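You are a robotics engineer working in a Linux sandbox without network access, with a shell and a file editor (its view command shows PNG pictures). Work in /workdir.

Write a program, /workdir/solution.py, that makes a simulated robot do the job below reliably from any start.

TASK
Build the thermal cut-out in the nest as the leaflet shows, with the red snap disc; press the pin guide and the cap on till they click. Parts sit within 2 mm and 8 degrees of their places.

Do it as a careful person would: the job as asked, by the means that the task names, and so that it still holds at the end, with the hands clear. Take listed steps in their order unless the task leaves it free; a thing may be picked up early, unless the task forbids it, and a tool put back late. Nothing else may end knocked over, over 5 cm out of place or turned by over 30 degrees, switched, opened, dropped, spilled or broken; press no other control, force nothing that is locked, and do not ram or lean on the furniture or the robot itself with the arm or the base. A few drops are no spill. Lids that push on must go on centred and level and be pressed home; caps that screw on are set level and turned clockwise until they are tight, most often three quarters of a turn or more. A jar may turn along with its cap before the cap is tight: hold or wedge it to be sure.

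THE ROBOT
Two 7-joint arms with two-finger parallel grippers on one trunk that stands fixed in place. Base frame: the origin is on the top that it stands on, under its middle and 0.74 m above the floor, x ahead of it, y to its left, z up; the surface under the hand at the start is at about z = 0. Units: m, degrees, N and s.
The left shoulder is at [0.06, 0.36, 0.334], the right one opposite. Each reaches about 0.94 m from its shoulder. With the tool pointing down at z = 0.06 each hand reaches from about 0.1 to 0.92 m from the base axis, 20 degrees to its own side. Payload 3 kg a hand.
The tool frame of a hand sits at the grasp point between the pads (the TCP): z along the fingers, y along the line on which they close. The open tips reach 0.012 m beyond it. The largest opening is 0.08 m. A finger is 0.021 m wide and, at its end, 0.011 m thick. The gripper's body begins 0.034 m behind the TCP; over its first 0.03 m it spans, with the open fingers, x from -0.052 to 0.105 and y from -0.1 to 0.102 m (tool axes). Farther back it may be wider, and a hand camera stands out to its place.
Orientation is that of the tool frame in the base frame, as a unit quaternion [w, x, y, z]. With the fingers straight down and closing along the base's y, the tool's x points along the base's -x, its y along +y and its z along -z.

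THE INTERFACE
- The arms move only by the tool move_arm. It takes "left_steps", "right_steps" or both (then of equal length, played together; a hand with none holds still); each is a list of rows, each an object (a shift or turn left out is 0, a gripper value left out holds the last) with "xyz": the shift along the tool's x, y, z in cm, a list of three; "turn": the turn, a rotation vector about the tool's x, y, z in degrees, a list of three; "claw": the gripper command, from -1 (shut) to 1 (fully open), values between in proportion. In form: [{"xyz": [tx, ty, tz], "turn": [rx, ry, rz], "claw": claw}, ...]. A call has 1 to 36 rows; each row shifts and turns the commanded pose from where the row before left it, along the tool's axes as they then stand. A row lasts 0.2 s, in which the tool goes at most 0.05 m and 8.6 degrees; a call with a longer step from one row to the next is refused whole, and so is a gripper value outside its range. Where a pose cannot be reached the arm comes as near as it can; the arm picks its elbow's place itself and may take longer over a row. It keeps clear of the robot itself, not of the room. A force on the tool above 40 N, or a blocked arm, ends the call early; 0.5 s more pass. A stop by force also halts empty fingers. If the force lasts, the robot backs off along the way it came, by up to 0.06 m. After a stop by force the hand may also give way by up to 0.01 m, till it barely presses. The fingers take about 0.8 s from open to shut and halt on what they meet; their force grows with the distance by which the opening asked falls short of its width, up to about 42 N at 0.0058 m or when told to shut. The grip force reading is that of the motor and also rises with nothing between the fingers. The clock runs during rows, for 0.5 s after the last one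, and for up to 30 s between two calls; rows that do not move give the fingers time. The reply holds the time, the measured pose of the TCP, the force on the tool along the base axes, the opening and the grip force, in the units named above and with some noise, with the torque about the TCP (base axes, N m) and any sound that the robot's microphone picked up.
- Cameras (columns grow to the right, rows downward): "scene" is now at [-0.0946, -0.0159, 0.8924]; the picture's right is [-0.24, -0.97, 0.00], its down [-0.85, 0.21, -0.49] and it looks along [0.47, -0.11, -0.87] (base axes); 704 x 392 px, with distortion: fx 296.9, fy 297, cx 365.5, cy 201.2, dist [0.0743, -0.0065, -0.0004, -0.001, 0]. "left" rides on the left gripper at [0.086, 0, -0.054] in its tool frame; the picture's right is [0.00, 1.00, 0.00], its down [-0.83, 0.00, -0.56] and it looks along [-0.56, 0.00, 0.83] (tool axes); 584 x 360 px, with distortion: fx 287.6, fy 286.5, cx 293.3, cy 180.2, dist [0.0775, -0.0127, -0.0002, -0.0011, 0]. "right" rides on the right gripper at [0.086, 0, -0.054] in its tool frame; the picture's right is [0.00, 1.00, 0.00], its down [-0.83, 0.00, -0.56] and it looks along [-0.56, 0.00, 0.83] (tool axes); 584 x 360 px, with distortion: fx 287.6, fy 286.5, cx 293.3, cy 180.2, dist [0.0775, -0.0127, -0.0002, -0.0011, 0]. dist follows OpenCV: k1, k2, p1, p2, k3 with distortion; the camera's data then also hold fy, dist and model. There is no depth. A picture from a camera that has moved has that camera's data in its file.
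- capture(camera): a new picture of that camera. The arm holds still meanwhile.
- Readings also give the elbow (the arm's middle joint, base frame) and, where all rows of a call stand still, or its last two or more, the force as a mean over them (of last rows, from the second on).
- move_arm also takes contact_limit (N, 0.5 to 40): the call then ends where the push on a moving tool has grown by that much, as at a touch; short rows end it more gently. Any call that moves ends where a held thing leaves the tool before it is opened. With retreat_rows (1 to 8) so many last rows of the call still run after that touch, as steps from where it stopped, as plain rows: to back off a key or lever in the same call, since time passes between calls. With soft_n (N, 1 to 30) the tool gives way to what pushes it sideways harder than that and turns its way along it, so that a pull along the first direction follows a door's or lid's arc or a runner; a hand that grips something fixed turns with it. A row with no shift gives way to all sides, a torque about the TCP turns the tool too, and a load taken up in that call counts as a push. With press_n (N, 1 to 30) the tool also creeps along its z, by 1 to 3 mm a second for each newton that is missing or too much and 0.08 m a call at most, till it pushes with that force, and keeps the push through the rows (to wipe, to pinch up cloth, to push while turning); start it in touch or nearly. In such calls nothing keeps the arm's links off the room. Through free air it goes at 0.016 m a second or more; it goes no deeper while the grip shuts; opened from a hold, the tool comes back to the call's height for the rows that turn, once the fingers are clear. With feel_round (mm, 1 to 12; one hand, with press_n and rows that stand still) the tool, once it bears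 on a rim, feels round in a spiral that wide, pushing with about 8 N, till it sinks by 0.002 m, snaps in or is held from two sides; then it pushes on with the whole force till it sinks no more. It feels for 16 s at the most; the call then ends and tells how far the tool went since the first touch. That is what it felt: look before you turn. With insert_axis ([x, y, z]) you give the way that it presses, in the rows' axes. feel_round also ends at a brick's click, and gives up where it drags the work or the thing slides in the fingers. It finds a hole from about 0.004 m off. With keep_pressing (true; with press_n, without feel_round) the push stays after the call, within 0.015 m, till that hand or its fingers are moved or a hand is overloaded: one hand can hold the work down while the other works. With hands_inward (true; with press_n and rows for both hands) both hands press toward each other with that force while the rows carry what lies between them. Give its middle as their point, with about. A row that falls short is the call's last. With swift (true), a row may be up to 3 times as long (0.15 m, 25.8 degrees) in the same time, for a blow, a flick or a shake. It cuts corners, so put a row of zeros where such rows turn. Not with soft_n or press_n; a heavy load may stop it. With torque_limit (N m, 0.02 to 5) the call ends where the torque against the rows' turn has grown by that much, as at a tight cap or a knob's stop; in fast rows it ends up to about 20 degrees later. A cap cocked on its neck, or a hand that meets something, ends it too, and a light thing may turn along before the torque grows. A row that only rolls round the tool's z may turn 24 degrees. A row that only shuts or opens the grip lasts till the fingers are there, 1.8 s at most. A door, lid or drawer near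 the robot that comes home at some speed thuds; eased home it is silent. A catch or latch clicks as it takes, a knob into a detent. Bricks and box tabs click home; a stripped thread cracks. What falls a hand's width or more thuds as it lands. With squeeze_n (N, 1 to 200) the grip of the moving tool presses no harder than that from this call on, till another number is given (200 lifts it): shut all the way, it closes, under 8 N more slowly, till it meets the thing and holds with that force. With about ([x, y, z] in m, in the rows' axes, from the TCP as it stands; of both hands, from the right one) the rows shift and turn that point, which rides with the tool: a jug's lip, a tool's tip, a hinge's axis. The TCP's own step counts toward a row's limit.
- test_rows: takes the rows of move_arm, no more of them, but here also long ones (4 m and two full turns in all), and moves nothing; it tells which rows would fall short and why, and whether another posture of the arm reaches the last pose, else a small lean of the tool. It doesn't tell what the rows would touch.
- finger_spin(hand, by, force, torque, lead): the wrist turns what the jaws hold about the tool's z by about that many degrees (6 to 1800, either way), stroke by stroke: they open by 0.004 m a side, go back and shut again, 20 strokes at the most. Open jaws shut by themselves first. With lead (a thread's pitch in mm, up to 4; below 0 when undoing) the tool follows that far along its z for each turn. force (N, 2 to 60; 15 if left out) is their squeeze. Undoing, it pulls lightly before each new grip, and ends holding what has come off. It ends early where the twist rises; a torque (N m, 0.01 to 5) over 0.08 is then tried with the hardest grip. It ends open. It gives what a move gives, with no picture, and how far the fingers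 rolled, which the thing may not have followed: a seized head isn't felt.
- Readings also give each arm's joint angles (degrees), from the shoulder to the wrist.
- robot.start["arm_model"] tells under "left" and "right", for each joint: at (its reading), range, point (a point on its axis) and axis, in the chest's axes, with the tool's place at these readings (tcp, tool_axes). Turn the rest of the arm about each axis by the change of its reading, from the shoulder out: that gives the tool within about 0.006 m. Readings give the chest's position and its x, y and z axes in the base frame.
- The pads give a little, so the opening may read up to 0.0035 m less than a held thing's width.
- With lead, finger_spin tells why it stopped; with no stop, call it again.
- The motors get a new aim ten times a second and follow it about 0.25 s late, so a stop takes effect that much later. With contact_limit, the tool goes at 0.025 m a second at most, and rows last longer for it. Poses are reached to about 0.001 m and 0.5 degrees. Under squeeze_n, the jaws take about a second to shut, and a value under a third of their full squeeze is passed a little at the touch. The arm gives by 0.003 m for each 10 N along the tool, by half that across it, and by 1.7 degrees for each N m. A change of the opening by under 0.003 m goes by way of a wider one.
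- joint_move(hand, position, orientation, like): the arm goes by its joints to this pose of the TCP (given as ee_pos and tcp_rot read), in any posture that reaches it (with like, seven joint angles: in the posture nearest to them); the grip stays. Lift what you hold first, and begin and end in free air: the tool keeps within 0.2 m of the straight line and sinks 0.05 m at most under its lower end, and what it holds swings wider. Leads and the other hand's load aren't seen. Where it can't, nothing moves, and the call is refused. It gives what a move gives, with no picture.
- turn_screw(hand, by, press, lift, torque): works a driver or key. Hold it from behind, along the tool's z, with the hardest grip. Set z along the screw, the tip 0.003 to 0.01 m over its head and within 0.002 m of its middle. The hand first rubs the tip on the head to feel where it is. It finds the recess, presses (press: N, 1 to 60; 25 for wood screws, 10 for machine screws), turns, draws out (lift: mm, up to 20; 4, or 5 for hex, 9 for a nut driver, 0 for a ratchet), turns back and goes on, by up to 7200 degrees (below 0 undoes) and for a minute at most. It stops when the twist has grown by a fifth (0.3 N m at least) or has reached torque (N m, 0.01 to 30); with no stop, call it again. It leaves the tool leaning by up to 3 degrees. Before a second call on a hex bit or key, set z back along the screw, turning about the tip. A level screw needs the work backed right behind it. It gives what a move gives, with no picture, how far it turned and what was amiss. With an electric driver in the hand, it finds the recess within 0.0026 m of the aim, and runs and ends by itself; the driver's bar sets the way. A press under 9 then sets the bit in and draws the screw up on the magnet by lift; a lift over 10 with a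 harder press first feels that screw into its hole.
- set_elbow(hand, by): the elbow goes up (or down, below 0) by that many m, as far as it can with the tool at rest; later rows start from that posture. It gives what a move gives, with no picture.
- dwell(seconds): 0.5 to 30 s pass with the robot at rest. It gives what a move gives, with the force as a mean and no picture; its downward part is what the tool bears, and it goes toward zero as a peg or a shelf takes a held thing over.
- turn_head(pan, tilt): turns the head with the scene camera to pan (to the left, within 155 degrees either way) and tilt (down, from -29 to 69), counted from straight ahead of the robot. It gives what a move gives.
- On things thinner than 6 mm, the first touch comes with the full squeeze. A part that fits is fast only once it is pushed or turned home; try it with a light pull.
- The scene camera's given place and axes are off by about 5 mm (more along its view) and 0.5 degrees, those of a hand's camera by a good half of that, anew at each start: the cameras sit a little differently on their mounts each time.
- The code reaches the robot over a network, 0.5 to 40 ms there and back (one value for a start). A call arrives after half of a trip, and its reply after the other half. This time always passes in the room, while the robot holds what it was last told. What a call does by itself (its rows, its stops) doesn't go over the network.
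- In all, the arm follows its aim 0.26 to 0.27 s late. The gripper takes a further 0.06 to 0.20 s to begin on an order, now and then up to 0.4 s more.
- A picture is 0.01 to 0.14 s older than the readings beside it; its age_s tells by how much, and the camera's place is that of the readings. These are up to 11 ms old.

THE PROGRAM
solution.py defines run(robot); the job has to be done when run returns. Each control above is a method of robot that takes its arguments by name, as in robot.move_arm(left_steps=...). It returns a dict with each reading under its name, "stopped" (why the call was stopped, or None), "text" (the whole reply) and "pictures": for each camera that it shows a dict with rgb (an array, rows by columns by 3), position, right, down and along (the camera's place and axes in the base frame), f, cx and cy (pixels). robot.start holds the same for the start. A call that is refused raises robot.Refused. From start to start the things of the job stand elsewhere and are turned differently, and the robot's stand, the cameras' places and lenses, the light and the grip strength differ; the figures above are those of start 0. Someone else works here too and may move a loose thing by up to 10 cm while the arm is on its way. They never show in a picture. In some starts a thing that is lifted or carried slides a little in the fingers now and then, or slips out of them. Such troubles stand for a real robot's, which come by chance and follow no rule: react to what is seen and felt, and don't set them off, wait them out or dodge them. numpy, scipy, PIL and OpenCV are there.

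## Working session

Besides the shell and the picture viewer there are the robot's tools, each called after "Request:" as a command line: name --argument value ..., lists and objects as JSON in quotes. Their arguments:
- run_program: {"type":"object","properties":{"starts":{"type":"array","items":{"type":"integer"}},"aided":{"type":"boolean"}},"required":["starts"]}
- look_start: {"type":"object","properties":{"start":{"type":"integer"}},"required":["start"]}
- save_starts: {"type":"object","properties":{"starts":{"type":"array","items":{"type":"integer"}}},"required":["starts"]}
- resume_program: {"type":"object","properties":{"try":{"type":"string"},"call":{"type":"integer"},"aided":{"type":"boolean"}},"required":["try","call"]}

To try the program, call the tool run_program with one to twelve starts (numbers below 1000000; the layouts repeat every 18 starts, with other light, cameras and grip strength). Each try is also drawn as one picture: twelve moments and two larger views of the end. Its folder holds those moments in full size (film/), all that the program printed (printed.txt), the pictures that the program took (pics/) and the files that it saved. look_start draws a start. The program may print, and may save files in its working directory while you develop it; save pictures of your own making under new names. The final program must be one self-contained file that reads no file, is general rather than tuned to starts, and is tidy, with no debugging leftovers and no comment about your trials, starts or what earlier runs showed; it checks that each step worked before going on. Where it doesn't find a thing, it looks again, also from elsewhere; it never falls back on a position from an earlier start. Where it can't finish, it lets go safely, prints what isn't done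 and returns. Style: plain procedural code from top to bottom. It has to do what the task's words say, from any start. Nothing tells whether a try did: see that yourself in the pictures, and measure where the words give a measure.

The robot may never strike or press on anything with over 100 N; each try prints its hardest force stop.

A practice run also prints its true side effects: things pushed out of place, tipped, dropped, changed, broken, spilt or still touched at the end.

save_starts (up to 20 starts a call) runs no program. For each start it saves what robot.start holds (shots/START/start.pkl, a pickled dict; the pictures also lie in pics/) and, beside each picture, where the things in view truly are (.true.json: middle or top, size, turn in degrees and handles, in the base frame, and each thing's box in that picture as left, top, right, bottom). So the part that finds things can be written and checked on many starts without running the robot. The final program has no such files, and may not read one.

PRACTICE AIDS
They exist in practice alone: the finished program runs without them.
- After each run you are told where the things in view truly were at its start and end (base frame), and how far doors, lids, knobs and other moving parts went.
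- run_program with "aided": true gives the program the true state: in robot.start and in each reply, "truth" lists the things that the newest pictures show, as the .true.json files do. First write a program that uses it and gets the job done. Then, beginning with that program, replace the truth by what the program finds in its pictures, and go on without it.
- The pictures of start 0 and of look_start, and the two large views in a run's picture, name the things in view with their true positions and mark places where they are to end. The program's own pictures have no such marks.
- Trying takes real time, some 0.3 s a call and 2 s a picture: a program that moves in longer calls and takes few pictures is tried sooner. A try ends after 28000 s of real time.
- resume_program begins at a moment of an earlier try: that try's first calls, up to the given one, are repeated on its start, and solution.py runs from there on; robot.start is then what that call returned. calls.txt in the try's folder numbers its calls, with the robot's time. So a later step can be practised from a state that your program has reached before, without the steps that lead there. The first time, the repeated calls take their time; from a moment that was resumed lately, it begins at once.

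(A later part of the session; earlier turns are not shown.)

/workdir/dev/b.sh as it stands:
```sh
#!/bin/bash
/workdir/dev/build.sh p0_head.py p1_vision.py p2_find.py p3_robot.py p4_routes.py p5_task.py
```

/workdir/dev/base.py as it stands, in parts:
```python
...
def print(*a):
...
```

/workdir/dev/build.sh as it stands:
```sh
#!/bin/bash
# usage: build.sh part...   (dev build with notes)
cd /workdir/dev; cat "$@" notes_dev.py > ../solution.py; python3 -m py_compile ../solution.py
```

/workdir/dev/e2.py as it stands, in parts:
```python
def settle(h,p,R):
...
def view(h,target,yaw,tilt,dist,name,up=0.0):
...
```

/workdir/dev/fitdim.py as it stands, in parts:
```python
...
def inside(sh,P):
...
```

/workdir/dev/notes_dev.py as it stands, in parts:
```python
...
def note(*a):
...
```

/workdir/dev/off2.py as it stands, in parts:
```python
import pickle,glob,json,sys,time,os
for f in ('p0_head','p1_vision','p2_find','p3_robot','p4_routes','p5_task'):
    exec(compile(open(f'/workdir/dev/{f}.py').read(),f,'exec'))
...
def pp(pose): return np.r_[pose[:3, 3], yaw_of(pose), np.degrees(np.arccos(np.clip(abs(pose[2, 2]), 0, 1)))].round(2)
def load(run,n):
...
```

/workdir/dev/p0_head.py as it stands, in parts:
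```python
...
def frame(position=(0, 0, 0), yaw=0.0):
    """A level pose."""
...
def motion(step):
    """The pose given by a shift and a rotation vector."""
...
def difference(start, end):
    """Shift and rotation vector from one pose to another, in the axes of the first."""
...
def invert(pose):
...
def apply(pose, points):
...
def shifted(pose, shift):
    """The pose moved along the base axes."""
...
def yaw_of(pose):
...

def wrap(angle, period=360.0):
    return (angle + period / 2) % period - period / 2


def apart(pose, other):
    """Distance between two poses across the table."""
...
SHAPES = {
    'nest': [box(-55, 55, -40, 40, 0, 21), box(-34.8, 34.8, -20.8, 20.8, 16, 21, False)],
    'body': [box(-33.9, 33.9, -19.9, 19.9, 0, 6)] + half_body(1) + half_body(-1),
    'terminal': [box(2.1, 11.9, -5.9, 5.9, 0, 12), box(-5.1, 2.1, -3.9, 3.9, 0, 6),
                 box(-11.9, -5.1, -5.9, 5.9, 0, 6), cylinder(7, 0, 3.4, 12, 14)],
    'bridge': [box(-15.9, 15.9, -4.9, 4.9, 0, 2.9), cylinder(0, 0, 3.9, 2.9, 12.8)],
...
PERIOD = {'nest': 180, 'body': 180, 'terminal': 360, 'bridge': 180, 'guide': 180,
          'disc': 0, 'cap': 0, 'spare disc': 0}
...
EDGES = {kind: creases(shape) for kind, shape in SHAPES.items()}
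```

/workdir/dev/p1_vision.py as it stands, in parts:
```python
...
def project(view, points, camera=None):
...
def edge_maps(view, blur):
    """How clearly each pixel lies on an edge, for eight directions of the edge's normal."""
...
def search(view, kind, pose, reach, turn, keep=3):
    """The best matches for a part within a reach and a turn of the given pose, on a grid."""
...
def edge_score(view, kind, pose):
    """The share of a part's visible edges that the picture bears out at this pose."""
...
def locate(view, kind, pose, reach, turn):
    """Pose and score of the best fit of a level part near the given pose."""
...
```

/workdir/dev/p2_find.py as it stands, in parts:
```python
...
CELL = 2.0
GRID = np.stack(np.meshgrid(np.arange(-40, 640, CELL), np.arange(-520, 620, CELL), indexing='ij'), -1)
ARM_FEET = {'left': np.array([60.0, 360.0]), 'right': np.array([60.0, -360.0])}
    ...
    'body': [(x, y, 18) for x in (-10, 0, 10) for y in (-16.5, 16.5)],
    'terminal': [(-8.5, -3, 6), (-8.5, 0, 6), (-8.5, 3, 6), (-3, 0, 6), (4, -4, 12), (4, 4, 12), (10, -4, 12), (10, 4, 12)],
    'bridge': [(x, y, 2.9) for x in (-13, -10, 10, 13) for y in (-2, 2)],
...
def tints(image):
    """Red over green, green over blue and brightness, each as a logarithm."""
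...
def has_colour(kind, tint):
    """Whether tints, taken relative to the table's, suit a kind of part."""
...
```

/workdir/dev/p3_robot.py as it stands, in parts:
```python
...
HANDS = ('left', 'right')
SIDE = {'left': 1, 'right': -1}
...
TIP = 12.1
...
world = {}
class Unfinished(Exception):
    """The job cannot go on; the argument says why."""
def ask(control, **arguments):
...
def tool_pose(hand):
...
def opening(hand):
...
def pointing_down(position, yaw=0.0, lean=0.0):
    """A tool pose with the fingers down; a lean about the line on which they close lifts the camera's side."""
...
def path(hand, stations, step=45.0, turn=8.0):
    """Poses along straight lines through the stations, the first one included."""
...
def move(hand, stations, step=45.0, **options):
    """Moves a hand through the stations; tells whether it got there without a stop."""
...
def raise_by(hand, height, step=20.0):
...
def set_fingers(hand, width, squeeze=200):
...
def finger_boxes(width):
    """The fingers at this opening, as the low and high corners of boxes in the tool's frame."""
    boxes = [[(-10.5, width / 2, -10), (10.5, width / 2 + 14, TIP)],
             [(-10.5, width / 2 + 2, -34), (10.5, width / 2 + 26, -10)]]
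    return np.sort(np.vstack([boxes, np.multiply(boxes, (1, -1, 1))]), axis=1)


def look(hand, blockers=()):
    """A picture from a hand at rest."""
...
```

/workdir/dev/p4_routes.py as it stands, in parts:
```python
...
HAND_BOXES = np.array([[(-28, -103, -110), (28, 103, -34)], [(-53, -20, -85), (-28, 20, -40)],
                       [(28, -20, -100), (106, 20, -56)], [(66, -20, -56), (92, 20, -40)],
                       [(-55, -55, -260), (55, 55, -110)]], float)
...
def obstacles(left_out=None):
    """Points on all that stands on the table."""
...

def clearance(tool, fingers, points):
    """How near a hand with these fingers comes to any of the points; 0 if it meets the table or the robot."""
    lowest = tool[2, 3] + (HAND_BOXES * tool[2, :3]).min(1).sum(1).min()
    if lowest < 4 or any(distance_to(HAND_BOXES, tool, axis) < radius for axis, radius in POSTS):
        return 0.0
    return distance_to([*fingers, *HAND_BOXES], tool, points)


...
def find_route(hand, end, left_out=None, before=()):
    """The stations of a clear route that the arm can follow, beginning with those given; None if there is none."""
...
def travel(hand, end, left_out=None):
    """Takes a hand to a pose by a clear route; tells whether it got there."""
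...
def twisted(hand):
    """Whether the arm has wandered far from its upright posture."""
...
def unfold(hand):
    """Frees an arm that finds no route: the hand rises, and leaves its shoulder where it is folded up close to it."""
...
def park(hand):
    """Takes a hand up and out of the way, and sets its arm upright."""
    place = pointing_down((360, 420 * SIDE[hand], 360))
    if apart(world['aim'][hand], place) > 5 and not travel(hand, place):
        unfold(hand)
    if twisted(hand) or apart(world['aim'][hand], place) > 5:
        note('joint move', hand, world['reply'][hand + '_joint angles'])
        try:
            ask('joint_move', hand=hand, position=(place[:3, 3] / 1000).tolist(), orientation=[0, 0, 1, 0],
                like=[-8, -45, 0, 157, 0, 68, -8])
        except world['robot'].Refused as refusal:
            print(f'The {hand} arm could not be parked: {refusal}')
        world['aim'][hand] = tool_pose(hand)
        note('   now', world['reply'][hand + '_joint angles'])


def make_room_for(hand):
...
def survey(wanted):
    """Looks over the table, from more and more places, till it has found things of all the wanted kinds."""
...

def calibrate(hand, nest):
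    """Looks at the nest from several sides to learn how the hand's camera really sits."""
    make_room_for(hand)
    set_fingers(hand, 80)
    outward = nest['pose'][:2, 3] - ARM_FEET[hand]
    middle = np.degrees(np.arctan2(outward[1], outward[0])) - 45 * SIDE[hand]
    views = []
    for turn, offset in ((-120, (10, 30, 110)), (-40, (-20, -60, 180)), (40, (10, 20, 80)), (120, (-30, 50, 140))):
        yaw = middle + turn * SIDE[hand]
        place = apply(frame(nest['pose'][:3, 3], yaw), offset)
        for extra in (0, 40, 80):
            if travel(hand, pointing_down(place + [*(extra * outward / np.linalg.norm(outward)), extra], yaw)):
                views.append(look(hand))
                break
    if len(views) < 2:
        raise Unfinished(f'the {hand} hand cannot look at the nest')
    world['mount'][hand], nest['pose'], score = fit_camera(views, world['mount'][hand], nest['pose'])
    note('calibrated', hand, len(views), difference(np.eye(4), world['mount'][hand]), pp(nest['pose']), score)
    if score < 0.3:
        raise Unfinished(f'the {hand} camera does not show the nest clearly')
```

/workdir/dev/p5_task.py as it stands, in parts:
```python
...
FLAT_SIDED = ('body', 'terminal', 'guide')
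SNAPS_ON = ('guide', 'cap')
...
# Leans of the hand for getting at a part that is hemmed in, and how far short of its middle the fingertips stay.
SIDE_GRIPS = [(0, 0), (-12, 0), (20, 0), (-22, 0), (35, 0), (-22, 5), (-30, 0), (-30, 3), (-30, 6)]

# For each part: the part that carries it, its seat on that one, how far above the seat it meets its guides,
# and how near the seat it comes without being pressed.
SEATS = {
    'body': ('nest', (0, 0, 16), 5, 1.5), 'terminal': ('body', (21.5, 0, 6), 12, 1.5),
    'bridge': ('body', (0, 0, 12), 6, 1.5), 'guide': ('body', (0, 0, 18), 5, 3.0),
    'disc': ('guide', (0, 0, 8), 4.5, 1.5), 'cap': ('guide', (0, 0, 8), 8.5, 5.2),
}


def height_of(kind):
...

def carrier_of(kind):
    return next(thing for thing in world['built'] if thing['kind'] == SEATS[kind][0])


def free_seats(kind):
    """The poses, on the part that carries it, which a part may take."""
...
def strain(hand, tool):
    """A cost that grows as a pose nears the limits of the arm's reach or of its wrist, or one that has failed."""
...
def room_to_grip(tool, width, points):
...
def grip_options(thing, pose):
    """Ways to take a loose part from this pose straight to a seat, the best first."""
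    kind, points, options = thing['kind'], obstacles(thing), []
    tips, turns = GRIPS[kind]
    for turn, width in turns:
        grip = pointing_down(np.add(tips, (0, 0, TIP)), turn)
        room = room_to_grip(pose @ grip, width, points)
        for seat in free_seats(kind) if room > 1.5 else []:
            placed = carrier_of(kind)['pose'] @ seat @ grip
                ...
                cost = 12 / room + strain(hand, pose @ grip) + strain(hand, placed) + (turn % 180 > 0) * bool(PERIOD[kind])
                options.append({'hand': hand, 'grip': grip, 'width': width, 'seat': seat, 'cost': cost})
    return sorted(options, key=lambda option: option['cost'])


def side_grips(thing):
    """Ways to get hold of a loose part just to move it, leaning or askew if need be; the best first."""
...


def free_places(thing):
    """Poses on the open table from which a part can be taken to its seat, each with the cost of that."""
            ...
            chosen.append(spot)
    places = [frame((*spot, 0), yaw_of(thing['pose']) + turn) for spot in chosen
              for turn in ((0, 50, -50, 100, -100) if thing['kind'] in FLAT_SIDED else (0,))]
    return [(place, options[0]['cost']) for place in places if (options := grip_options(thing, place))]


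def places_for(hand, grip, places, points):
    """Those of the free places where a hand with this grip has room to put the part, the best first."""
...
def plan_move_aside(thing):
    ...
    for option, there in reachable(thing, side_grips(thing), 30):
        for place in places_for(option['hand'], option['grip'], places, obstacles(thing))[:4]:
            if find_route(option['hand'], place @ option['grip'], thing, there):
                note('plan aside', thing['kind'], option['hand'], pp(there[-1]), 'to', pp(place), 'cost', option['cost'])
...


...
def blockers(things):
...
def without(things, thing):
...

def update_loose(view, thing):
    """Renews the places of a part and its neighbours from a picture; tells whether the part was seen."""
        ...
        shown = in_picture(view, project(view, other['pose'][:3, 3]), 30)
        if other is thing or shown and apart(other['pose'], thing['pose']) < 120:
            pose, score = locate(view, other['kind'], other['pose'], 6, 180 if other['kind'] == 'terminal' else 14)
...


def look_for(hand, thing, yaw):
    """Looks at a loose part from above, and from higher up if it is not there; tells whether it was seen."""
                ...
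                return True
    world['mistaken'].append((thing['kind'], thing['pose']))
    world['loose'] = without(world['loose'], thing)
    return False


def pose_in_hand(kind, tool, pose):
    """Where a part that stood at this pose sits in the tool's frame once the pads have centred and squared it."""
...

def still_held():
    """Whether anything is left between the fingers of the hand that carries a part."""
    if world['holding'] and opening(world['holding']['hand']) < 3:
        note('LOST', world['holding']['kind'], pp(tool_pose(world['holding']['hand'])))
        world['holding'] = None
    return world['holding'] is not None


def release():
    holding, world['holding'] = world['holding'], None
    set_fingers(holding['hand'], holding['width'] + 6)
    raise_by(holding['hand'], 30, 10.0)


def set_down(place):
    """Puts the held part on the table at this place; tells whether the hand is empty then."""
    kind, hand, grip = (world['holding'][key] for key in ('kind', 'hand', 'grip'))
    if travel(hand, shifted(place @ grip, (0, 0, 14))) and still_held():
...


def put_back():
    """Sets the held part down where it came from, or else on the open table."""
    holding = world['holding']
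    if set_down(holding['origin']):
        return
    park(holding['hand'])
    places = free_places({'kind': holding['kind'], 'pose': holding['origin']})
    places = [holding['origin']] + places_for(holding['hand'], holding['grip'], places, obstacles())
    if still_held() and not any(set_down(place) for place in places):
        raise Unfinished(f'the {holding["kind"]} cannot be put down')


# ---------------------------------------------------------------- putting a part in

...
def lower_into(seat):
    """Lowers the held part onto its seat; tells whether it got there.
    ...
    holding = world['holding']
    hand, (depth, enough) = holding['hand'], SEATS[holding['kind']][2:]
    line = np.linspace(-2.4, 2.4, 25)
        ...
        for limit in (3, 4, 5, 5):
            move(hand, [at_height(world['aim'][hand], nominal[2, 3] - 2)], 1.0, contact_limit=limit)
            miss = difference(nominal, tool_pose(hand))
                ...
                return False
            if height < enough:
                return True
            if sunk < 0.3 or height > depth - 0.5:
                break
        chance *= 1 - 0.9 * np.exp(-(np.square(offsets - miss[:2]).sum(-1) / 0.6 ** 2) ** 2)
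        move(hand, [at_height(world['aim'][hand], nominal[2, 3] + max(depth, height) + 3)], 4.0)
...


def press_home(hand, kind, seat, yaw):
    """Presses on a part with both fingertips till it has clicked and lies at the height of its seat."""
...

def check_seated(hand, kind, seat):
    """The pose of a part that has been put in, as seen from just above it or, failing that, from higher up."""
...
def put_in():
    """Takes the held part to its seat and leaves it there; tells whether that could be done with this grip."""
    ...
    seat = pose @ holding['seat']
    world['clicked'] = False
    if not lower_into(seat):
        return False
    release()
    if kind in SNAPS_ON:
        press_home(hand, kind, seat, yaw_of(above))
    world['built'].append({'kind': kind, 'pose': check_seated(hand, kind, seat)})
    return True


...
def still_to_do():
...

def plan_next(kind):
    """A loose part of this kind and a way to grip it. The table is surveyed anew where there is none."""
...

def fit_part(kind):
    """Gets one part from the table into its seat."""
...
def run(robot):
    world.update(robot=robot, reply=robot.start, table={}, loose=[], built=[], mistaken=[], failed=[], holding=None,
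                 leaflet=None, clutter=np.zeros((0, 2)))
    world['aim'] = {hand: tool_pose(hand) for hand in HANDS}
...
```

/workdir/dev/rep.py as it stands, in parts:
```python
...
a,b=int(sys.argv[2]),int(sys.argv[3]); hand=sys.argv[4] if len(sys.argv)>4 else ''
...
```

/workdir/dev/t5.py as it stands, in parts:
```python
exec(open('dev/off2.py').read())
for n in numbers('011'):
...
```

View /workdir/m1.png

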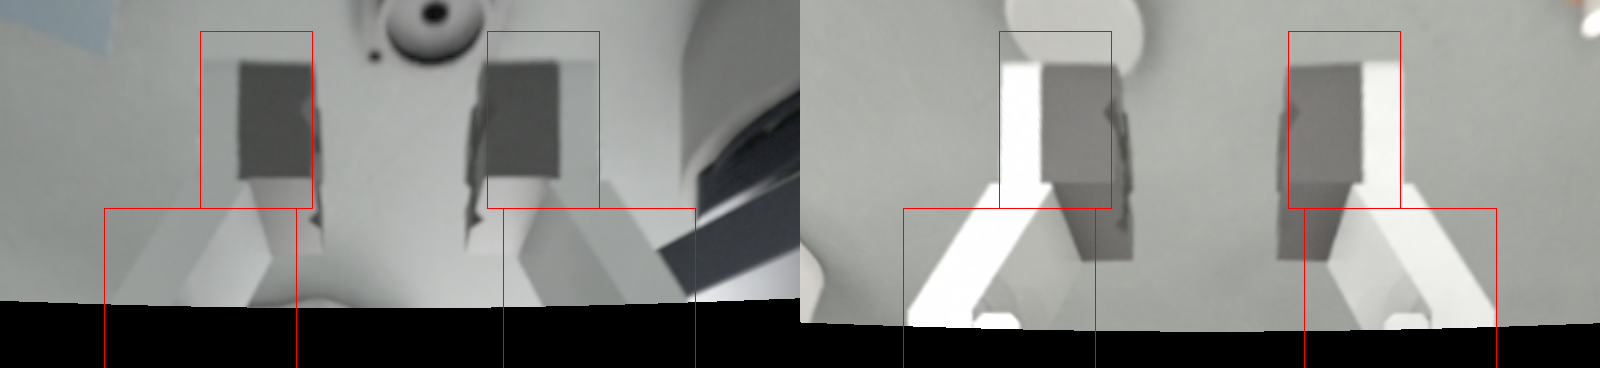

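```bash
cd /workdir
python3 - <<'E'
import re
def sub(path, old, new, count=1):
    s=open(path).read(); assert old in s, (path, old); open(path,'w').write(s.replace(old,new,count))
P3,P4,P5='dev/p3_robot.py','dev/p4_routes.py','dev/p5_task.py'
sub(P3,'''    boxes = [[(-10.5, width / 2, -10), (10.5, width / 2 + 14, TIP)],
             [(-10.5, width / 2 + 2, -34), (10.5, width / 2 + 26, -10)]]
''','''    boxes = [[(-10.5, width / 2, top), (10.5, width / 2 + thickness, bottom)]
             for top, bottom, thickness in ((6, TIP, 14), (-2, 6, 18), (-14, -2, 24), (-34, -14, 34))]
''')
sub(P4,'''    if apart(world['aim'][hand], place) > 5 and not travel(hand, place):
        unfold(hand)
    if twisted(hand) or apart(world['aim'][hand], place) > 5:
''','''    if apart(world['aim'][hand], place) > 30 and not travel(hand, place):
        unfold(hand)
    if twisted(hand) or apart(world['aim'][hand], place) > 30:
''')
sub(P4,'''def clearance(tool, fingers, points):
    """How near a hand with these fingers comes to any of the points; 0 if it meets the table or the robot."""
    lowest = tool[2, 3] + (HAND_BOXES * tool[2, :3]).min(1).sum(1).min()
    if lowest < 4 or any(''','''def lowest_point(boxes, tool):
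    return tool[2, 3] + (boxes * tool[2, :3]).min(1).sum(1).min()


def clearance(tool, fingers, points):
    """How near a hand with these fingers comes to any of the points; 0 if it meets the table or the robot."""
    if lowest_point(HAND_BOXES, tool) < 4 or any(''')
sub(P4,'''def calibrate(hand, nest):
    """Looks at the nest from several sides to learn how the hand's camera really sits."""
    make_room_for(hand)
    set_fingers(hand, 80)
    outward = nest['pose'][:2, 3] - ARM_FEET[hand]
    middle = np.degrees(np.arctan2(outward[1], outward[0])) - 45 * SIDE[hand]
    views = []
    for turn, offset in ((-120, (10, 30, 110)), (-40, (-20, -60, 180)), (40, (10, 20, 80)), (120, (-30, 50, 140))):
        yaw = middle + turn * SIDE[hand]
        place = apply(frame(nest['pose'][:3, 3], yaw), offset)
        for extra in (0, 40, 80):
            if travel(hand, pointing_down(place + [*(extra * outward / np.linalg.norm(outward)), extra], yaw)):
                views.append(look(hand))
                break
    if len(views) < 2:
''','''def look_round(hand, spot, offsets):
    """Pictures of a spot on the table from four sides, with the tool at these offsets from it."""
    make_room_for(hand)
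    set_fingers(hand, 80)
    outward = spot - ARM_FEET[hand]
    middle = np.degrees(np.arctan2(outward[1], outward[0])) - 45 * SIDE[hand]
    views = []
    for turn, offset in zip((-120, -40, 40, 120), offsets):
        yaw = middle + turn * SIDE[hand]
        place = apply(frame((*spot, 0), yaw), offset)
        for extra in (0, 40, 80):
            if travel(hand, pointing_down(place + [*(extra * outward / np.linalg.norm(outward)), extra], yaw)):
                views.append(look(hand))
                break
    return views


def calibrate(hand, nest):
    """Looks at the nest from several sides to learn how the hand's camera really sits."""
    views = look_round(hand, nest['pose'][:2, 3], [(10, 30, 110), (-20, -60, 180), (10, 20, 80), (-30, 50, 140)])
    if len(views) < 2:
''')
open('dev/p2b_fallen.py','w').write('''

# ---------------------------------------------------------------- finding a part that has fallen

TIPS_OVER = ('terminal', 'bridge')
CHANCE = np.random.default_rng(0)


def filling(kind):
    """Points spread through the solid of a part."""
    points = CHANCE.uniform(EDGES[kind][:, :3].min(0), EDGES[kind][:, :3].max(0), (20000, 3))
    return points[inside(SHAPES[kind], points)]


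FILLING = {kind: filling(kind) for kind in SHAPES}
MIDDLE = {kind: points.mean(0).round() for kind, points in FILLING.items()}


def relief(things):
    """The height of each of the table's cells with these things standing on it."""
    heights = np.zeros(GRID.shape[:2])
    for thing in things:
        near = np.linalg.norm(GRID - thing['pose'][:2, 3], axis=-1) < 70
        for z in np.arange(1.0, 60.0):
            points = apply(invert(thing['pose']), np.c_[GRID[near], np.full(near.sum(), z - 0.5)])
            heights[near] = np.maximum(heights[near], z * inside(SHAPES[thing['kind']], points))
    return heights


def turn_points(turns, points):
    """The points under each of many rotations."""
    return np.swapaxes(turns @ points.T, 1, 2)


def jolted(turns, sizes):
    """The rotations, each turned further at random by about these angles round the base axes."""
    return Rotation.from_rotvec(CHANCE.normal(size=(len(turns), 3)) * sizes, degrees=True).as_matrix() @ turns


def resting_heights(kind, places, turns, heights):
    """How high a part's middle lies over each place when the part, turned thus, touches the relief."""
    edges = EDGES[kind][::3, :3]
    points = turn_points(turns, (edges if kind in TIPS_OVER else edges[edges[:, 2] < 1]) - MIDDLE[kind])
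    cells = np.rint((points[..., :2] + places[:, None] - GRID[0, 0]) / CELL).astype(int)
    cells = cells.clip(0, np.array(heights.shape) - 1)
    return (heights[cells[..., 0], cells[..., 1]] - points[..., 2]).max(1)


def lay_down(kind, places, heights):
    """Rotations in which a part could lie at these places: it tilts till its middle is as low as can be."""
    rolls = CHANCE.choice((0, 0, 90, -90, 180) if kind in TIPS_OVER else (0,), len(places))
    turns = Rotation.from_euler('xz', np.c_[rolls, CHANCE.uniform(0, 360, len(places))], degrees=True).as_matrix()
    lowest = resting_heights(kind, places, turns, heights)
    for size in np.geomspace(15, 2, 30):
        tilted = jolted(turns, (size, size, 0))
        height = resting_heights(kind, places, tilted, heights)
        turns[height < lowest], lowest = tilted[height < lowest], np.minimum(height, lowest)
    return turns


def pixel_indices(view, points):
    """Row and column of each point, kept within the picture."""
    pixels = np.rint(project(view, points)).astype(int).clip(0, np.array(view['image'].shape[1::-1]) - 1)
    return pixels[..., 1], pixels[..., 0]


def rough_fits(view, mask, kind, middles, turns, blur):
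    """For many poses of a part, how well its edges meet the picture's and how much of it lies on its own colour."""
    edges = EDGES[kind][::1 + len(EDGES[kind]) // 130]
    rays = np.einsum('nji,nj->ni', turns, view['camera'][:3, 3] - middles)
    rays /= np.linalg.norm(rays, axis=1)[:, None]
    seen = ~np.any([inside(SHAPES[kind], edges[:, :3] + step * rays[:, None]) for step in (0.7, 4, 9)], 0)
    points = middles[:, None] + turn_points(turns, edges[:, :3] - MIDDLE[kind])
    along = project(view, points + turn_points(turns, edges[:, 3:])) - project(view, points)
    direction = np.rint(np.arctan2(along[..., 0], -along[..., 1]) / (np.pi / 8)).astype(int) % 8
    strength = edge_maps(view, blur)[(direction, *pixel_indices(view, points))]
    colour = mask[pixel_indices(view, middles[:, None] + turn_points(turns, FILLING[kind][:60] - MIDDLE[kind]))]
    return (strength * seen).sum(1) / seen.sum(1), colour.mean(1)


def find_fallen(views, kind, spot, things):
    """Pose and score of a part that lies anyhow near a spot, on the table or on one of the things.
    Many poses in which it could have come to rest are tried, and the best of them are varied in ever smaller steps."""
    heights = relief(things)
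    masks = [has_colour(kind, tints(view['image']) - view['table']).astype(np.float32) for view in views]
    near = np.linalg.norm(GRID - spot, axis=-1) < 95
    middles = np.c_[GRID[near], cv2.blur(heights, (7, 7))[near] + MIDDLE[kind][2]]
    odds = np.mean([cv2.blur(mask, (15, 15))[pixel_indices(view, middles)] for view, mask in zip(views, masks)], 0) ** 4
    places = CHANCE.choice(GRID[near], 6000, p=(odds + 1e-6) / (odds + 1e-6).sum())
    turns = lay_down(kind, places, heights)
    for blur, size in ((4, 2.0), (3, 1.5), (3, 1.0), (2, 0.7), (2, 0.5), (1, 0.3), (1, 0)):
        middles = np.c_[places, resting_heights(kind, places, turns, heights)]
        edge, colour = np.mean([rough_fits(view, mask, kind, middles, turns, blur) for view, mask in zip(views, masks)], 0)
        scores = edge * (0.2 + 0.8 * colour)
        best = np.repeat(np.argsort(-scores)[:100], 20)
        places = places[best] + CHANCE.normal(size=(len(best), 2)) * size
        turns = jolted(turns[best], 4 * size)
    pose = frame(middles[best[0]])
    pose[:3, :3] = turns[0]
    return pose @ frame(-MIDDLE[kind]), scores[best[0]]
''')
sub('dev/b.sh','p2_find.py','p2_find.py p2b_fallen.py')
sub('dev/off2.py',"'p2_find',","'p2_find','p2b_fallen',")
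E
cat > dev/t16.py <<'E'
import sys; sys.path.insert(0,'dev')
from off2 import *
# calibration views of 018_start14: upright parts round the nest
vs=[load('018_start14',n) for n in (30,34,38,42)]
mount=motion([86.66,2.28,-59.98,-26.89,-27.02,86.98])
for v in vs: v['camera']=v['tool']@mount
nest={'kind':'nest','pose':frame((250.07,60.12,0),-89.9)}
for kind,spot in (('terminal',(230,10)),('guide',(180,60)),('bridge',(300,0)),('disc',(250,60)),('cap',(250,60)),('body',(250,60))):
    t=time.time(); p,s=find_fallen(vs,kind,np.array(spot),[nest]); print(kind,pp(p),round(s,2),[round(edge_score(v,kind,p),2) for v in vs],round(time.time()-t,1))
E
python3 dev/t16.py
```

```text
terminal [189.24 -19.79   0.09 120.14   0.56] 0.48 [0.53, 0.45, 0.48, 0.65] 5.6
guide [ 121.45   61.38    0.46 -151.42    1.12] 0.44 [0.61, 0.68, 0.78, 0.53] 6.4
bridge [ 338.24  -45.1     1.09 -177.04    3.9 ] 0.27 [0.0, 0.68, 0.71, 0.34] 3.9
disc [ 193.68  -14.78    5.55 -156.3    21.72] 0.07 [0.2, 0.3, 0.22, 0.13] 4.0
cap [243.65  -3.13  13.6  114.78  41.81] 0.2 [0.12, 0.09, 0.34, 0.02] 3.3
body [250.35  60.77  17.8   90.     4.72] 0.05 [0.18, 0.27, 0.07, 0.19] 6.6
```

```bash
cd /workdir && python3 - <<'E'
def sub(path, old, new, count=1):
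    s=open(path).read(); assert old in s, (path, old); open(path,'w').write(s.replace(old,new,count))
def replace_def(path, name, new):
    s=open(path).read(); i=s.index('\ndef '+name+'(')+1
    j=min(k for k in (s.find('\n\n\n',i), len(s)) if k>0)
    open(path,'w').write(s[:i]+new.strip('\n')+s[j:]+('' if j<len(s) else '\n'))
P0,P2b,P5='dev/p0_head.py','dev/p2b_fallen.py','dev/p5_task.py'
sub(P2b,'''    pose = frame(middles[best[0]])
    pose[:3, :3] = turns[0]
    return pose @ frame(-MIDDLE[kind]), scores[best[0]]
''','''    pose = frame(middles[best[0]] - turns[0] @ MIDDLE[kind])
    pose[:3, :3] = turns[0]
    return pose, np.median([edge_score(view, kind, pose) for view in views]) * min(1.0, 0.4 + colour[best[0]])
''')
sub(P0,'''def wrap(angle''','''def heading_of(pose):
    """The yaw of a pose that may be tipped, taken from the more level of its x and y axes."""
    return yaw_of(pose) if abs(pose[2, 1]) <= abs(pose[2, 0]) else yaw_of(pose @ frame(yaw=90)) - 90


def wrap(angle''')
sub(P5,'''SIDE_GRIPS = [(0, 0), (-12, 0), (20, 0), (-22, 0), (35, 0), (-22, 5), (-30, 0), (-30, 3), (-30, 6)]''',
'''SIDE_GRIPS = [(0, 0), (0, 12), (-12, 0), (20, 0), (-22, 0), (35, 0), (45, 0), (-22, 5), (-30, 0), (-30, 3), (-30, 6)]''')
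sub(P5,'''# For each part: the part that carries it, its seat on that one, how far above the seat it meets its guides,
# and how near the seat it comes without being pressed.
SEATS = {
    'body': ('nest', (0, 0, 16), 5, 1.5), 'terminal': ('body', (21.5, 0, 6), 12, 1.5),
    'bridge': ('body', (0, 0, 12), 6, 1.5), 'guide': ('body', (0, 0, 18), 5, 3.0),
    'disc': ('guide', (0, 0, 8), 4.5, 1.5), 'cap': ('guide', (0, 0, 8), 8.5, 5.2),
}
''','''# For each part: the part that carries it, its seat on that one, and three heights over the seat: where it meets
# its guides, where it may be let go, and where the hand aims. The cap is kept off its catch till it is pressed.
SEATS = {
    'body': ('nest', (0, 0, 16), 5, 1.5, -2), 'terminal': ('body', (21.5, 0, 6), 12, 1.5, -2),
    'bridge': ('body', (0, 0, 12), 6, 1.5, -2), 'guide': ('body', (0, 0, 18), 5, 3.0, -2),
    'disc': ('guide', (0, 0, 8), 4.5, 1.5, -2), 'cap': ('guide', (0, 0, 8), 8.5, 5.2, 2.6),
}
''')
sub(P5,'''def carrier_of(kind):''','''def lies_flat(pose):
    """Whether a part in this pose stands upright on the table."""
    return pose[2, 2] > np.cos(np.radians(9)) and pose[2, 3] < 3


def carrier_of(kind):''')
replace_def(P5,'side_grips','''
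def standing_grip(kind, grip):
    """The tool's pose, over a place on the table, in which it stands a part up that it holds with this grip, and
    the tilt that the part keeps because the hand can lean no further. None if the part would not right itself."""
    axis = np.cross(grip[:3, 2], (0, 0, -1))
    for tilt in (0, 10, 20, 30):
        back = motion([0, 0, 0, *(tilt * axis / (np.linalg.norm(axis) + 1e-9))])
        low = min(apply(back, EDGES[kind][:, :3])[:, 2].min(), lowest_point(finger_boxes(20), back @ grip) - 0.5)
        tool = shifted(back @ grip, (0, 0, -low))
        if lowest_point(HAND_BOXES, tool) > 4:
            return tool, tilt
    return None


def grasp_across(cloud, level, lean, short):
    """Tool pose and width for a grip on a cloud of points, with the fingertips at the height of a level frame and
    closing along its y axis. None if the pads would not reach down to the widest part of what is between them."""
    x, y, z = apply(invert(level), cloud).T
    between, gripped = (np.abs(x + short) < 11) & (z > -1), (np.abs(x + short) < 11) & (z > 2.5)
    if not gripped.any() or np.ptp(y[gripped]) < 0.8 * np.ptp(y[between]):
        return None
    tips = (-short, (y[z > -1].min() + y[z > -1].max()) / 2, 10 * abs(np.sin(np.radians(lean))))
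    return level @ pointing_down(tips, 0, lean) @ frame((0, 0, -TIP)), np.ptp(y[z > -1])


def side_grips(thing):
    """Ways to get hold of a loose part just to move it, leaning or askew if need be; the best first."""
    kind, pose, points, options = thing['kind'], thing['pose'], obstacles(thing), []
    cloud = apply(pose, EDGES[kind][:, :3])
    middle, bottom = (cloud.min(0) + cloud.max(0))[:2] / 2, cloud[:, 2].min()
    points = points[np.linalg.norm(points[:, :2] - middle, axis=1) < 260]
    for turn, (lean, short) in itertools.product(range(0, 360, 15), SIDE_GRIPS):
        for lift in np.arange(1.5, 30, 3) if short < 10 or kind in FLAT_SIDED else []:
            grasp = grasp_across(cloud, frame((*middle, bottom + lift), heading_of(pose) + turn), lean, short)
            standing = grasp and standing_grip(kind, invert(pose) @ grasp[0])
            room = room_to_grip(*grasp, points) if standing and grasp[1] < 70 else 0
            if room > 1.5:
                (tool, width), (down, tilt) = grasp, standing
                askew = 2 * (turn % 90 > 0 and kind in FLAT_SIDED) + 6 * abs(pose[:3, 2] @ tool[:3, 1])
                cost = 12 / room + abs(lean) / 15 + short / 5 + askew + width / 40 + lift / 6 + tilt / 10
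                options += [{'hand': hand, 'grip': invert(pose) @ tool, 'down': down, 'width': width,
                             'cost': cost + strain(hand, tool)} for hand in HANDS]
            if room > 4:
                break
    return sorted(options, key=lambda option: option['cost'])
''')
sub(P5,"options.append({'hand': hand, 'grip': grip, 'width': width, 'seat': seat, 'cost': cost})","options.append({'hand': hand, 'grip': grip, 'down': grip, 'width': width, 'seat': seat, 'cost': cost})")
sub(P5,'''    places = [frame((*spot, 0), yaw_of(thing['pose']) + turn) for spot in chosen
              for turn in ((0, 50, -50, 100, -100) if thing['kind'] in FLAT_SIDED else (0,))]''',
'''    places = [frame((*spot, 0), heading_of(thing['pose']) + turn) for spot in chosen
              for turn in ((0, 50, -50, 100, -100) if PERIOD[thing['kind']] else (0,))]''')
sub(P5,'''places_for(option['hand'], option['grip'], places, obstacles(thing))[:4]:
            if find_route(option['hand'], place @ option['grip'], thing, there):''','''places_for(option['hand'], option['down'], places, obstacles(thing))[:4]:
            if find_route(option['hand'], place @ option['down'], thing, there):''')
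sub(P5,'''    world['mistaken'].append((thing['kind'], thing['pose']))
    world['loose'] = without(world['loose'], thing)
    return False
''','''    world['mistaken'].append((thing['kind'], thing['pose']))
    mislay(hand, thing)
    return False
''')
sub(P5,'''def update_loose(view, thing):''','''def mislay(hand, thing):
    """Forgets how a part lies and notes where to search for it."""
    world['loose'] = without(world['loose'], thing)
    world['mislaid'][thing['kind']] = hand, [thing['pose'][:2, 3]]


def update_loose(view, thing):''')
sub(P5,"if other is thing or shown and apart(other['pose'], thing['pose']) < 120:","if other is thing or shown and lies_flat(other['pose']) and apart(other['pose'], thing['pose']) < 120:")
replace_def(P5,'pick_up','''
def hover(thing, option):
    """Brings the open fingers just over a loose part, whose place is checked on the way if it stands on the table.
    Gives their height over the grip, or None if the grip has to be planned anew."""
    hand, kind, grip, planned = option['hand'], thing['kind'], option['grip'], thing['pose']
    set_fingers(hand, option['width'] + 10)
    if lies_flat(planned) and not look_for(hand, thing, yaw_of(planned @ grip)):
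        return None
    change, tool = difference(planned, thing['pose']), thing['pose'] @ grip
    if np.linalg.norm(change[:2]) > 6 or abs(change[5]) > 8:
        return None
    height = apply(planned, EDGES[kind][:, :3])[:, 2].max() + 7 - lowest_point(finger_boxes(0), tool)
    if not (travel(hand, shifted(tool, (0, 0, height + 20)), thing)
            and move(hand, [shifted(tool, (0, 0, height))], 5.0, contact_limit=4)):
        return None
    if lies_flat(planned):
        pose, score = locate(look(hand, blockers(world['built'])), kind, thing['pose'], 3, 5)
        note('hover', kind, pp(pose), difference(thing['pose'], pose), score)
        if score < 0.35:
            return None
        thing['pose'] = pose
    settle(hand, shifted(thing['pose'] @ grip, (0, 0, height)), 0.6)
    return height


def pick_up(thing, option):
    """Grips a loose part; tells whether the hand holds it."""
    height = hover(thing, option)
    if height is None:
        return False
    hand, kind, pose = option['hand'], thing['kind'], thing['pose']
    if move(hand, [shifted(world['aim'][hand], (0, 0, -height))], 3.0, contact_limit=3):
        settle(hand, pose @ option['grip'], 0.45)
        set_fingers(hand, 0)
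        note('gripped', kind, 'opening', opening(hand), difference(pose @ option['grip'], tool_pose(hand)))
        if -4 < opening(hand) - option['width'] < 2 or 'place' in option and opening(hand) > 3:
            world['loose'] = without(world['loose'], thing)
            world['holding'] = dict(option, kind=kind, origin=pose, held=pose_in_hand(kind, tool_pose(hand), pose))
            if not lies_flat(pose):
                raise_by(hand, 45, 10.0)
            return True
        set_fingers(hand, option['width'] + 10)
    note('not gripped', kind, difference(pose @ option['grip'], tool_pose(hand)))
    raise_by(hand, height + 10)
    if not lies_flat(pose):
        mislay(hand, thing)
    return False
''')
replace_def(P5,'still_held','''
def still_held():
    """Whether anything is left between the fingers of the hand that carries a part.
    If it is gone, spots along its way are noted for the search."""
    holding = world['holding']
    if holding and opening(holding['hand']) < 3:
        note('LOST', holding['kind'], pp(holding['origin']), pp(tool_pose(holding['hand'])))
        start, end = holding['origin'][:2, 3], tool_pose(holding['hand'])[:2, 3]
        count = int(np.linalg.norm(end - start) / 120) + 1
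        world['mislaid'][holding['kind']] = holding['hand'], np.linspace(start, end, 2 * count + 1)[1::2]
        world['holding'] = None
    return world['holding'] is not None
''')
sub(P5,"for key in ('kind', 'hand', 'grip'))","for key in ('kind', 'hand', 'down'))")
replace_def(P5,'put_back','''
def put_back():
    """Sets the held part down where it came from, or else on the open table."""
    holding = world['holding']
    origin = [holding['origin']] if lies_flat(holding['origin']) else []
    if any(set_down(place) for place in origin):
        return
    park(holding['hand'])
    places = free_places({'kind': holding['kind'], 'pose': holding['origin']})
    places = origin + places_for(holding['hand'], holding['down'], places, obstacles())
    if still_held() and not any(set_down(place) for place in places):
        raise Unfinished(f'the {holding["kind"]} cannot be put down')
''')
sub(P5,"hand, (depth, enough) = holding['hand']","hand, (depth, enough, aim) = holding['hand']")
sub(P5,"nominal[2, 3] - 2)], 1.0, contact_limit=limit)","nominal[2, 3] + aim)], 1.0, contact_limit=limit)")
sub(P5,'''            if height < enough:
                return True
            if sunk < 0.3 or height > depth - 0.5:
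                break
''','''            if height < max(aim, 0) + 0.6 or sunk < 0.3 or height > depth - 0.5:
                break
        if height < enough:
            return True
''')
replace_def(P5,'press_home','''
def press_home(hand, kind, home):
    """Presses on a part with both fingertips in one steady stroke; tells whether it has clicked and lies at the
    height of its seat."""
    set_fingers(hand, 22)
    if not move(hand, [shifted(home, (0, 0, 7))], 3.0, contact_limit=3):
        return False
    settle(hand, shifted(home, (0, 0, 7)), 0.6)
    for force in (16, 24):
        ask('move_arm', **{hand + '_steps': [{}] * 12}, press_n=force)
        world['aim'][hand] = tool_pose(hand)
        height = tool_pose(hand)[2, 3] - home[2, 3]
        note('pressed', force, difference(home, tool_pose(hand)), world['reply'][hand + '_wrist_force'], world['clicked'])
        if world['clicked'] and height < 0.8:
            break
    raise_by(hand, 20, 10.0)
    if world['clicked'] and height >= 0.8:
        raise Unfinished(f'the {kind} has clicked but stands {height:.1f} mm too high')
    return height < 0.8
''')
replace_def(P5,'check_seated','''
def secure(hand, kind, seat):
    """Presses a part that lies in its seat home, if it is one that clicks on, and looks whether it sits right.
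    Tells whether it does; from then on it counts as built in."""
    home = pointing_down(apply(seat, (0, 0, height_of(kind) + TIP)), yaw_of(world['aim'][hand]))
    pressed = kind in SNAPS_ON and travel(hand, shifted(home, (0, 0, 22))) and press_home(hand, kind, home)
    set_fingers(hand, 80)
    for _ in range(3 if pressed or kind not in SNAPS_ON else 0):
        pose, score = locate(look(hand, blockers(world['built'])), kind, seat, 2, 6)
        miss = difference(seat, pose)
        note('placed', kind, pp(pose), miss, score)
        seen = np.linalg.norm(miss[:2]) < 2.2 and abs(miss[5]) < 8 and score > 0.35
        if seen or pressed:
            world['built'].append({'kind': kind, 'pose': pose if seen else seat})
            return True
        raise_by(hand, 30)
    mislay(hand, {'kind': kind, 'pose': seat})
    return False
''')
sub(P5,'''    world['clicked'] = False
    if not lower_into(seat):
        return False
    release()
    if kind in SNAPS_ON:
        press_home(hand, kind, seat, yaw_of(above))
    world['built'].append({'kind': kind, 'pose': check_seated(hand, kind, seat)})
    return True
''','''    if not lower_into(seat):
        return False
    release()
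    return secure(hand, kind, seat)
''')
replace_def(P5,'plan_next','''
def search_mislaid(kind):
    """Looks from all sides at the spots where a part may have come to lie, and adds it to the loose ones.
    Tells whether it turned out to sit in its seat."""
    hand, spots = world['mislaid'][kind]
    things = world['built'] + world['loose']
    for spot in spots:
        views = look_round(hand, spot, CHANCE.uniform((-15, -25, 130), (15, 25, 160), (4, 3)))
        for view in views:
            view['blockers'] = blockers(things)
        pose, score = find_fallen(views, kind, spot, things) if len(views) > 1 else (None, 0)
        note('RECOVER', kind, spot, len(views), pose is not None and pp(pose), pose is not None and pose[2, :3], score)
        if score < 0.33:
            continue
        for seat in free_seats(kind):
            miss = np.abs(difference(carrier_of(kind)['pose'] @ seat, pose))
            if (miss < (1.5, 1.5, 2.5 if kind in SNAPS_ON else 1.2, 3, 3, 8 if PERIOD[kind] else 16)).all():
                seat = carrier_of(kind)['pose'] @ seat
                above = pointing_down(apply(seat, (0, 0, 50)), yaw_of(world['aim'][hand]))
                return travel(hand, above) and secure(hand, kind, seat)
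        level = frame((*pose[:2, 3], 0), yaw_of(pose))
        world['loose'].insert(0, {'kind': kind, 'pose': level if lies_flat(pose) else pose})
        break
    return False


def plan_next(kind):
    """A loose part of this kind and a way to grip it; None if there is none.
    A part that has fallen, or has twice escaped the fingers, is first moved to the open table."""
    for hand in HANDS:
        if twisted(hand):
            park(hand)
    things = [thing for thing in world['loose'] if thing['kind'] == kind]
    flat = [thing for thing in things if lies_flat(thing['pose'])]
    awkward = [thing for thing in things if not lies_flat(thing['pose']) or thing.get('failures', 0) > 1]
    easy = [thing for thing in flat if thing.get('failures', 0) < 2]
    for planner, candidates in ((plan_move_aside, awkward), (plan_grip, flat), (plan_move_aside, easy)):
        for thing in candidates:
            option = planner(thing)
            if option:
                return thing, option
    note('no plan', kind, len(things))
    return None
''')
replace_def(P5,'fit_part','''
def try_to_fit(thing, option):
    """Takes a loose part to its seat, or to the place where it is to wait; tells whether it is built in."""
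    hand = option['hand']
    if not pick_up(thing, option):
        thing['failures'] = thing.get('failures', 0) + 1
        world['failed'].append((hand, thing['pose'] @ option['grip']))
    elif 'place' in option:
        set_down(option['place'])
    elif put_in():
        return True
    else:
        world['failed'].append((hand, carrier_of(thing['kind'])['pose'] @ option['seat'] @ option['grip']))
    if still_held():
        put_back()
    return False


def fit_part(kind):
    """Gets one part from the table into its seat. The table is surveyed anew where there is none to take."""
    world['clicked'], surveys = False, 0
    for _ in range(20):
        missing = still_to_do().count(kind) > sum(thing['kind'] == kind for thing in world['loose'])
        if missing and kind in world['mislaid'] and search_mislaid(kind):
            return
        plan = plan_next(kind)
        if plan and try_to_fit(*plan):
            return
        if not plan:
            if surveys == 3:
                raise Unfinished(f'no {kind} was found within reach')
            world['loose'], surveys = survey(still_to_do() + ['spare disc']), surveys + 1
    raise Unfinished(f'the {kind} could not be fitted')
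''')
sub(P5,"mistaken=[], failed=[], holding=None,\n                 leaflet=None,","mistaken=[], mislaid={}, failed=[],\n                 holding=None, leaflet=None,")
E
cat dev/t15.py; dev/b.sh
```

```text
import sys; sys.path.insert(0,'dev')
from off2 import *
N={'ceramic body': 'body', 'terminal block': 'terminal', 'contact bridge': 'bridge', 'red snap disc': 'disc', 'blue snap disc': 'spare disc', 'pin guide': 'guide', 'sensing cap': 'cap'}
def layout(s):
    seen={}; leaf=[]
    for f in glob.glob(f'/workdir/runs/00[67]_start{s+18}/sv_*.pkl'):
        for t in pickle.load(open(f,'rb')).get('truth',[]):
            if t['name'] in N: seen[(N[t['name']],tuple(t['centre'][:2]))]=t['yaw']
            if t['name']=='leaflet': leaf.append(t)
    loose=[{'kind':k[0],'pose':frame((k[1][0]*1000,k[1][1]*1000,0),y)} for k,y in seen.items()]
    blue=[t for t in loose if t['kind']=='spare disc'][0]['pose']
    l=min(leaf,key=lambda t:t['centre'][1])
    return loose,frame((blue[0,3]-120,blue[1,3]+40,0),90),frame(np.r_[l['centre'][:2],0]*1000,l['yaw']+90)@frame((-96.5,0,0))
if __name__=='__main__':
  for s in map(int,sys.argv[1:]):
    loose,nest,leaf=layout(s)
    world.update(loose=loose,built=[{'kind':'nest','pose':nest}],leaflet=leaf,clutter=np.zeros((0,2)),failed=[])
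    out=[]; t0=time.time()
    for kind in ORDER:
        ts=[t for t in world['loose'] if t['kind']==kind]; t=ts[0]
        o=grip_options(t,t['pose'])
        if o and o[0]['cost']<4: out.append('%s %s %.1f'%(kind[:4],o[0]['hand'][0],o[0]['cost']))
        else:
            sg=side_grips(t); fp=free_places(t)
            out.append('[%s direct %s side %s places %d]'%(kind,[(x['hand'][0],round(float(x['cost']),1)) for x in o[:2]],[(x['hand'][0],round(float(x['cost']),1),*pp(t['pose']@x['grip'])[3:].round().tolist()) for x in sg[:3]],len(fp)))
        world['loose']=without(world['loose'],t); world['built'].append({'kind':kind,'pose':carrier_of(kind)['pose']@free_seats(kind)[0]})
    print(s,' | '.join(out),'%.0fs'%(time.time()-t0))
```

```bash
cd /workdir && python3 - <<'E'
def sub(path, old, new, count=1):
    s=open(path).read(); assert old in s, (path, old); open(path,'w').write(s.replace(old,new,count))
sub('dev/p5_task.py','''        world['loose'].insert(0, {'kind': kind, 'pose': level if lies_flat(pose) else pose})
''','''        world['loose'].insert(0, {'kind': kind, 'pose': level if lies_flat(pose) else pose})
        world['clutter'] = world['clutter'][np.linalg.norm(world['clutter'] - pose[:2, 3], axis=1) > 50]
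''')
E
dev/b.sh; nproc; (python3 dev/t15.py 0 1 2 3 4 5 > o1.txt & python3 dev/t15.py 6 7 8 9 10 11 > o2.txt & python3 dev/t15.py 12 13 14 15 16 17 > o3.txt; wait); cat o1.txt o2.txt o3.txt | cut -c1-420
```

```text
2
0 body l 0.5 | [terminal direct [] side [('r', 2.8, 148.0, 0.0), ('l', 3.0, -32.0, 0.0), ('r', 3.1, -32.0, 0.0)] places 20] | term l 0.6 | brid l 2.4 | guid r 3.3 | disc l 1.2 | cap l 1.0 7s
1 body r 1.7 | term l 1.6 | term l 2.1 | brid l 0.5 | guid l 1.0 | disc r 0.5 | cap l 0.9 3s
2 body r 1.3 | term l 1.2 | term l 2.8 | brid r 1.5 | guid r 0.8 | disc r 0.7 | cap r 0.3 3s
3 body r 0.9 | term l 1.4 | term r 1.4 | brid r 0.8 | guid r 2.3 | disc r 0.9 | cap r 0.7 3s
4 body r 1.0 | [terminal direct [] side [('l', 4.8, -9.0, 12.0), ('r', 4.9, 6.0, 12.0), ('l', 4.9, 6.0, 12.0)] places 19] | term l 1.6 | brid l 0.7 | guid l 1.5 | disc l 0.3 | cap l 0.9 7s
5 body r 1.4 | term l 1.9 | term r 1.2 | brid r 0.9 | guid l 0.7 | disc r 1.3 | cap l 0.4 3s
6 body r 0.4 | [terminal direct [] side [('l', 2.7, -150.0, 0.0), ('r', 2.8, 30.0, 0.0), ('r', 3.0, -150.0, 0.0)] places 14] | term l 1.0 | brid l 1.8 | guid l 2.0 | disc r 1.6 | cap l 0.4 6s
7 body r 0.7 | term l 0.8 | [terminal direct [] side [('r', 2.6, -28.0, 0.0), ('r', 2.9, -28.0, 12.0), ('r', 3.2, 152.0, 20.0)] places 20] | brid l 0.8 | guid r 2.4 | disc r 1.1 | cap r 0.3 6s
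8 body r 0.7 | [terminal direct [] side [('l', 5.9, -82.0, 30.0), ('l', 8.5, -97.0, 30.0), ('l', 9.1, -97.0, 30.0)] places 19] | [terminal direct [('l', 5.7), ('l', 6.8)] side [('l', 3.1, 8.0, 0.0), ('l', 3.3, -172.0, 0.0), ('l', 3.5, -82.0, 0.0)] places 18] | brid l 1.3 | guid l 2.5 | disc r 1.4 | cap r 0.9 5s
9 body r 0.9 | term l 0.5 | [terminal direct [] side [('r', 5.5, 176.0, 0.0), ('l', 5.6, 176.0, 0.0), ('l', 5.6, -49.0, 0.0)] places 20] | brid l 1.3 | [guide direct [] side [('l', 4.5, -33.0, 30.0), ('l', 4.6, -33.0, 22.0), ('r', 4.7, 147.0, 35.0)] places 20] | disc l 1.1 | cap l 0.5 11s
10 body r 1.3 | term l 3.7 | term l 2.0 | brid l 2.4 | guid l 1.3 | disc l 1.0 | cap l 1.5 2s
11 body r 1.4 | term l 1.8 | term r 2.1 | brid r 3.7 | guid r 2.8 | disc r 0.5 | cap l 1.7 2s
12 body r 0.7 | [terminal direct [] side [('l', 3.0, -169.0, 0.0), ('r', 3.0, 11.0, 0.0), ('l', 3.1, -169.0, 12.0)] places 20] | term r 1.8 | brid l 1.2 | guid r 0.4 | disc r 0.5 | [cap direct [] side [('r', 3.6, 62.0, 22.0), ('r', 3.7, 77.0, 22.0), ('r', 3.8, 62.0, 30.0)] places 4] 15s
13 body r 0.2 | [terminal direct [] side [('r', 3.4, 144.0, 0.0), ('l', 3.4, -36.0, 0.0), ('l', 3.8, 144.0, 0.0)] places 20] | term l 2.7 | brid r 0.7 | guid l 3.0 | disc l 0.4 | cap r 0.8 7s
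14 body r 1.7 | [terminal direct [] side [('l', 1.8, -149.0, 0.0), ('r', 2.0, 31.0, 0.0), ('r', 2.2, -149.0, 0.0)] places 20] | term l 1.2 | brid r 1.1 | guid r 1.1 | disc r 1.4 | cap l 0.4 5s
15 body r 1.9 | term r 1.4 | term l 0.9 | brid r 1.5 | guid r 2.0 | disc r 0.7 | cap r 0.5 2s
16 [body direct [] side [('r', 4.4, 42.0, 22.0), ('l', 4.4, -138.0, 20.0), ('r', 4.5, 42.0, 30.0)] places 19] | term r 1.2 | term r 1.4 | [bridge direct [] side [('r', 3.7, 157.0, 12.0), ('r', 3.7, 142.0, 12.0), ('r', 3.8, 127.0, 12.0)] places 20] | guid r 2.6 | disc r 1.9 | cap r 0.3 12s
17 body l 2.6 | term l 0.4 | term r 1.1 | brid r 0.8 | guid r 1.2 | disc l 0.4 | cap r 0.5 2s
```

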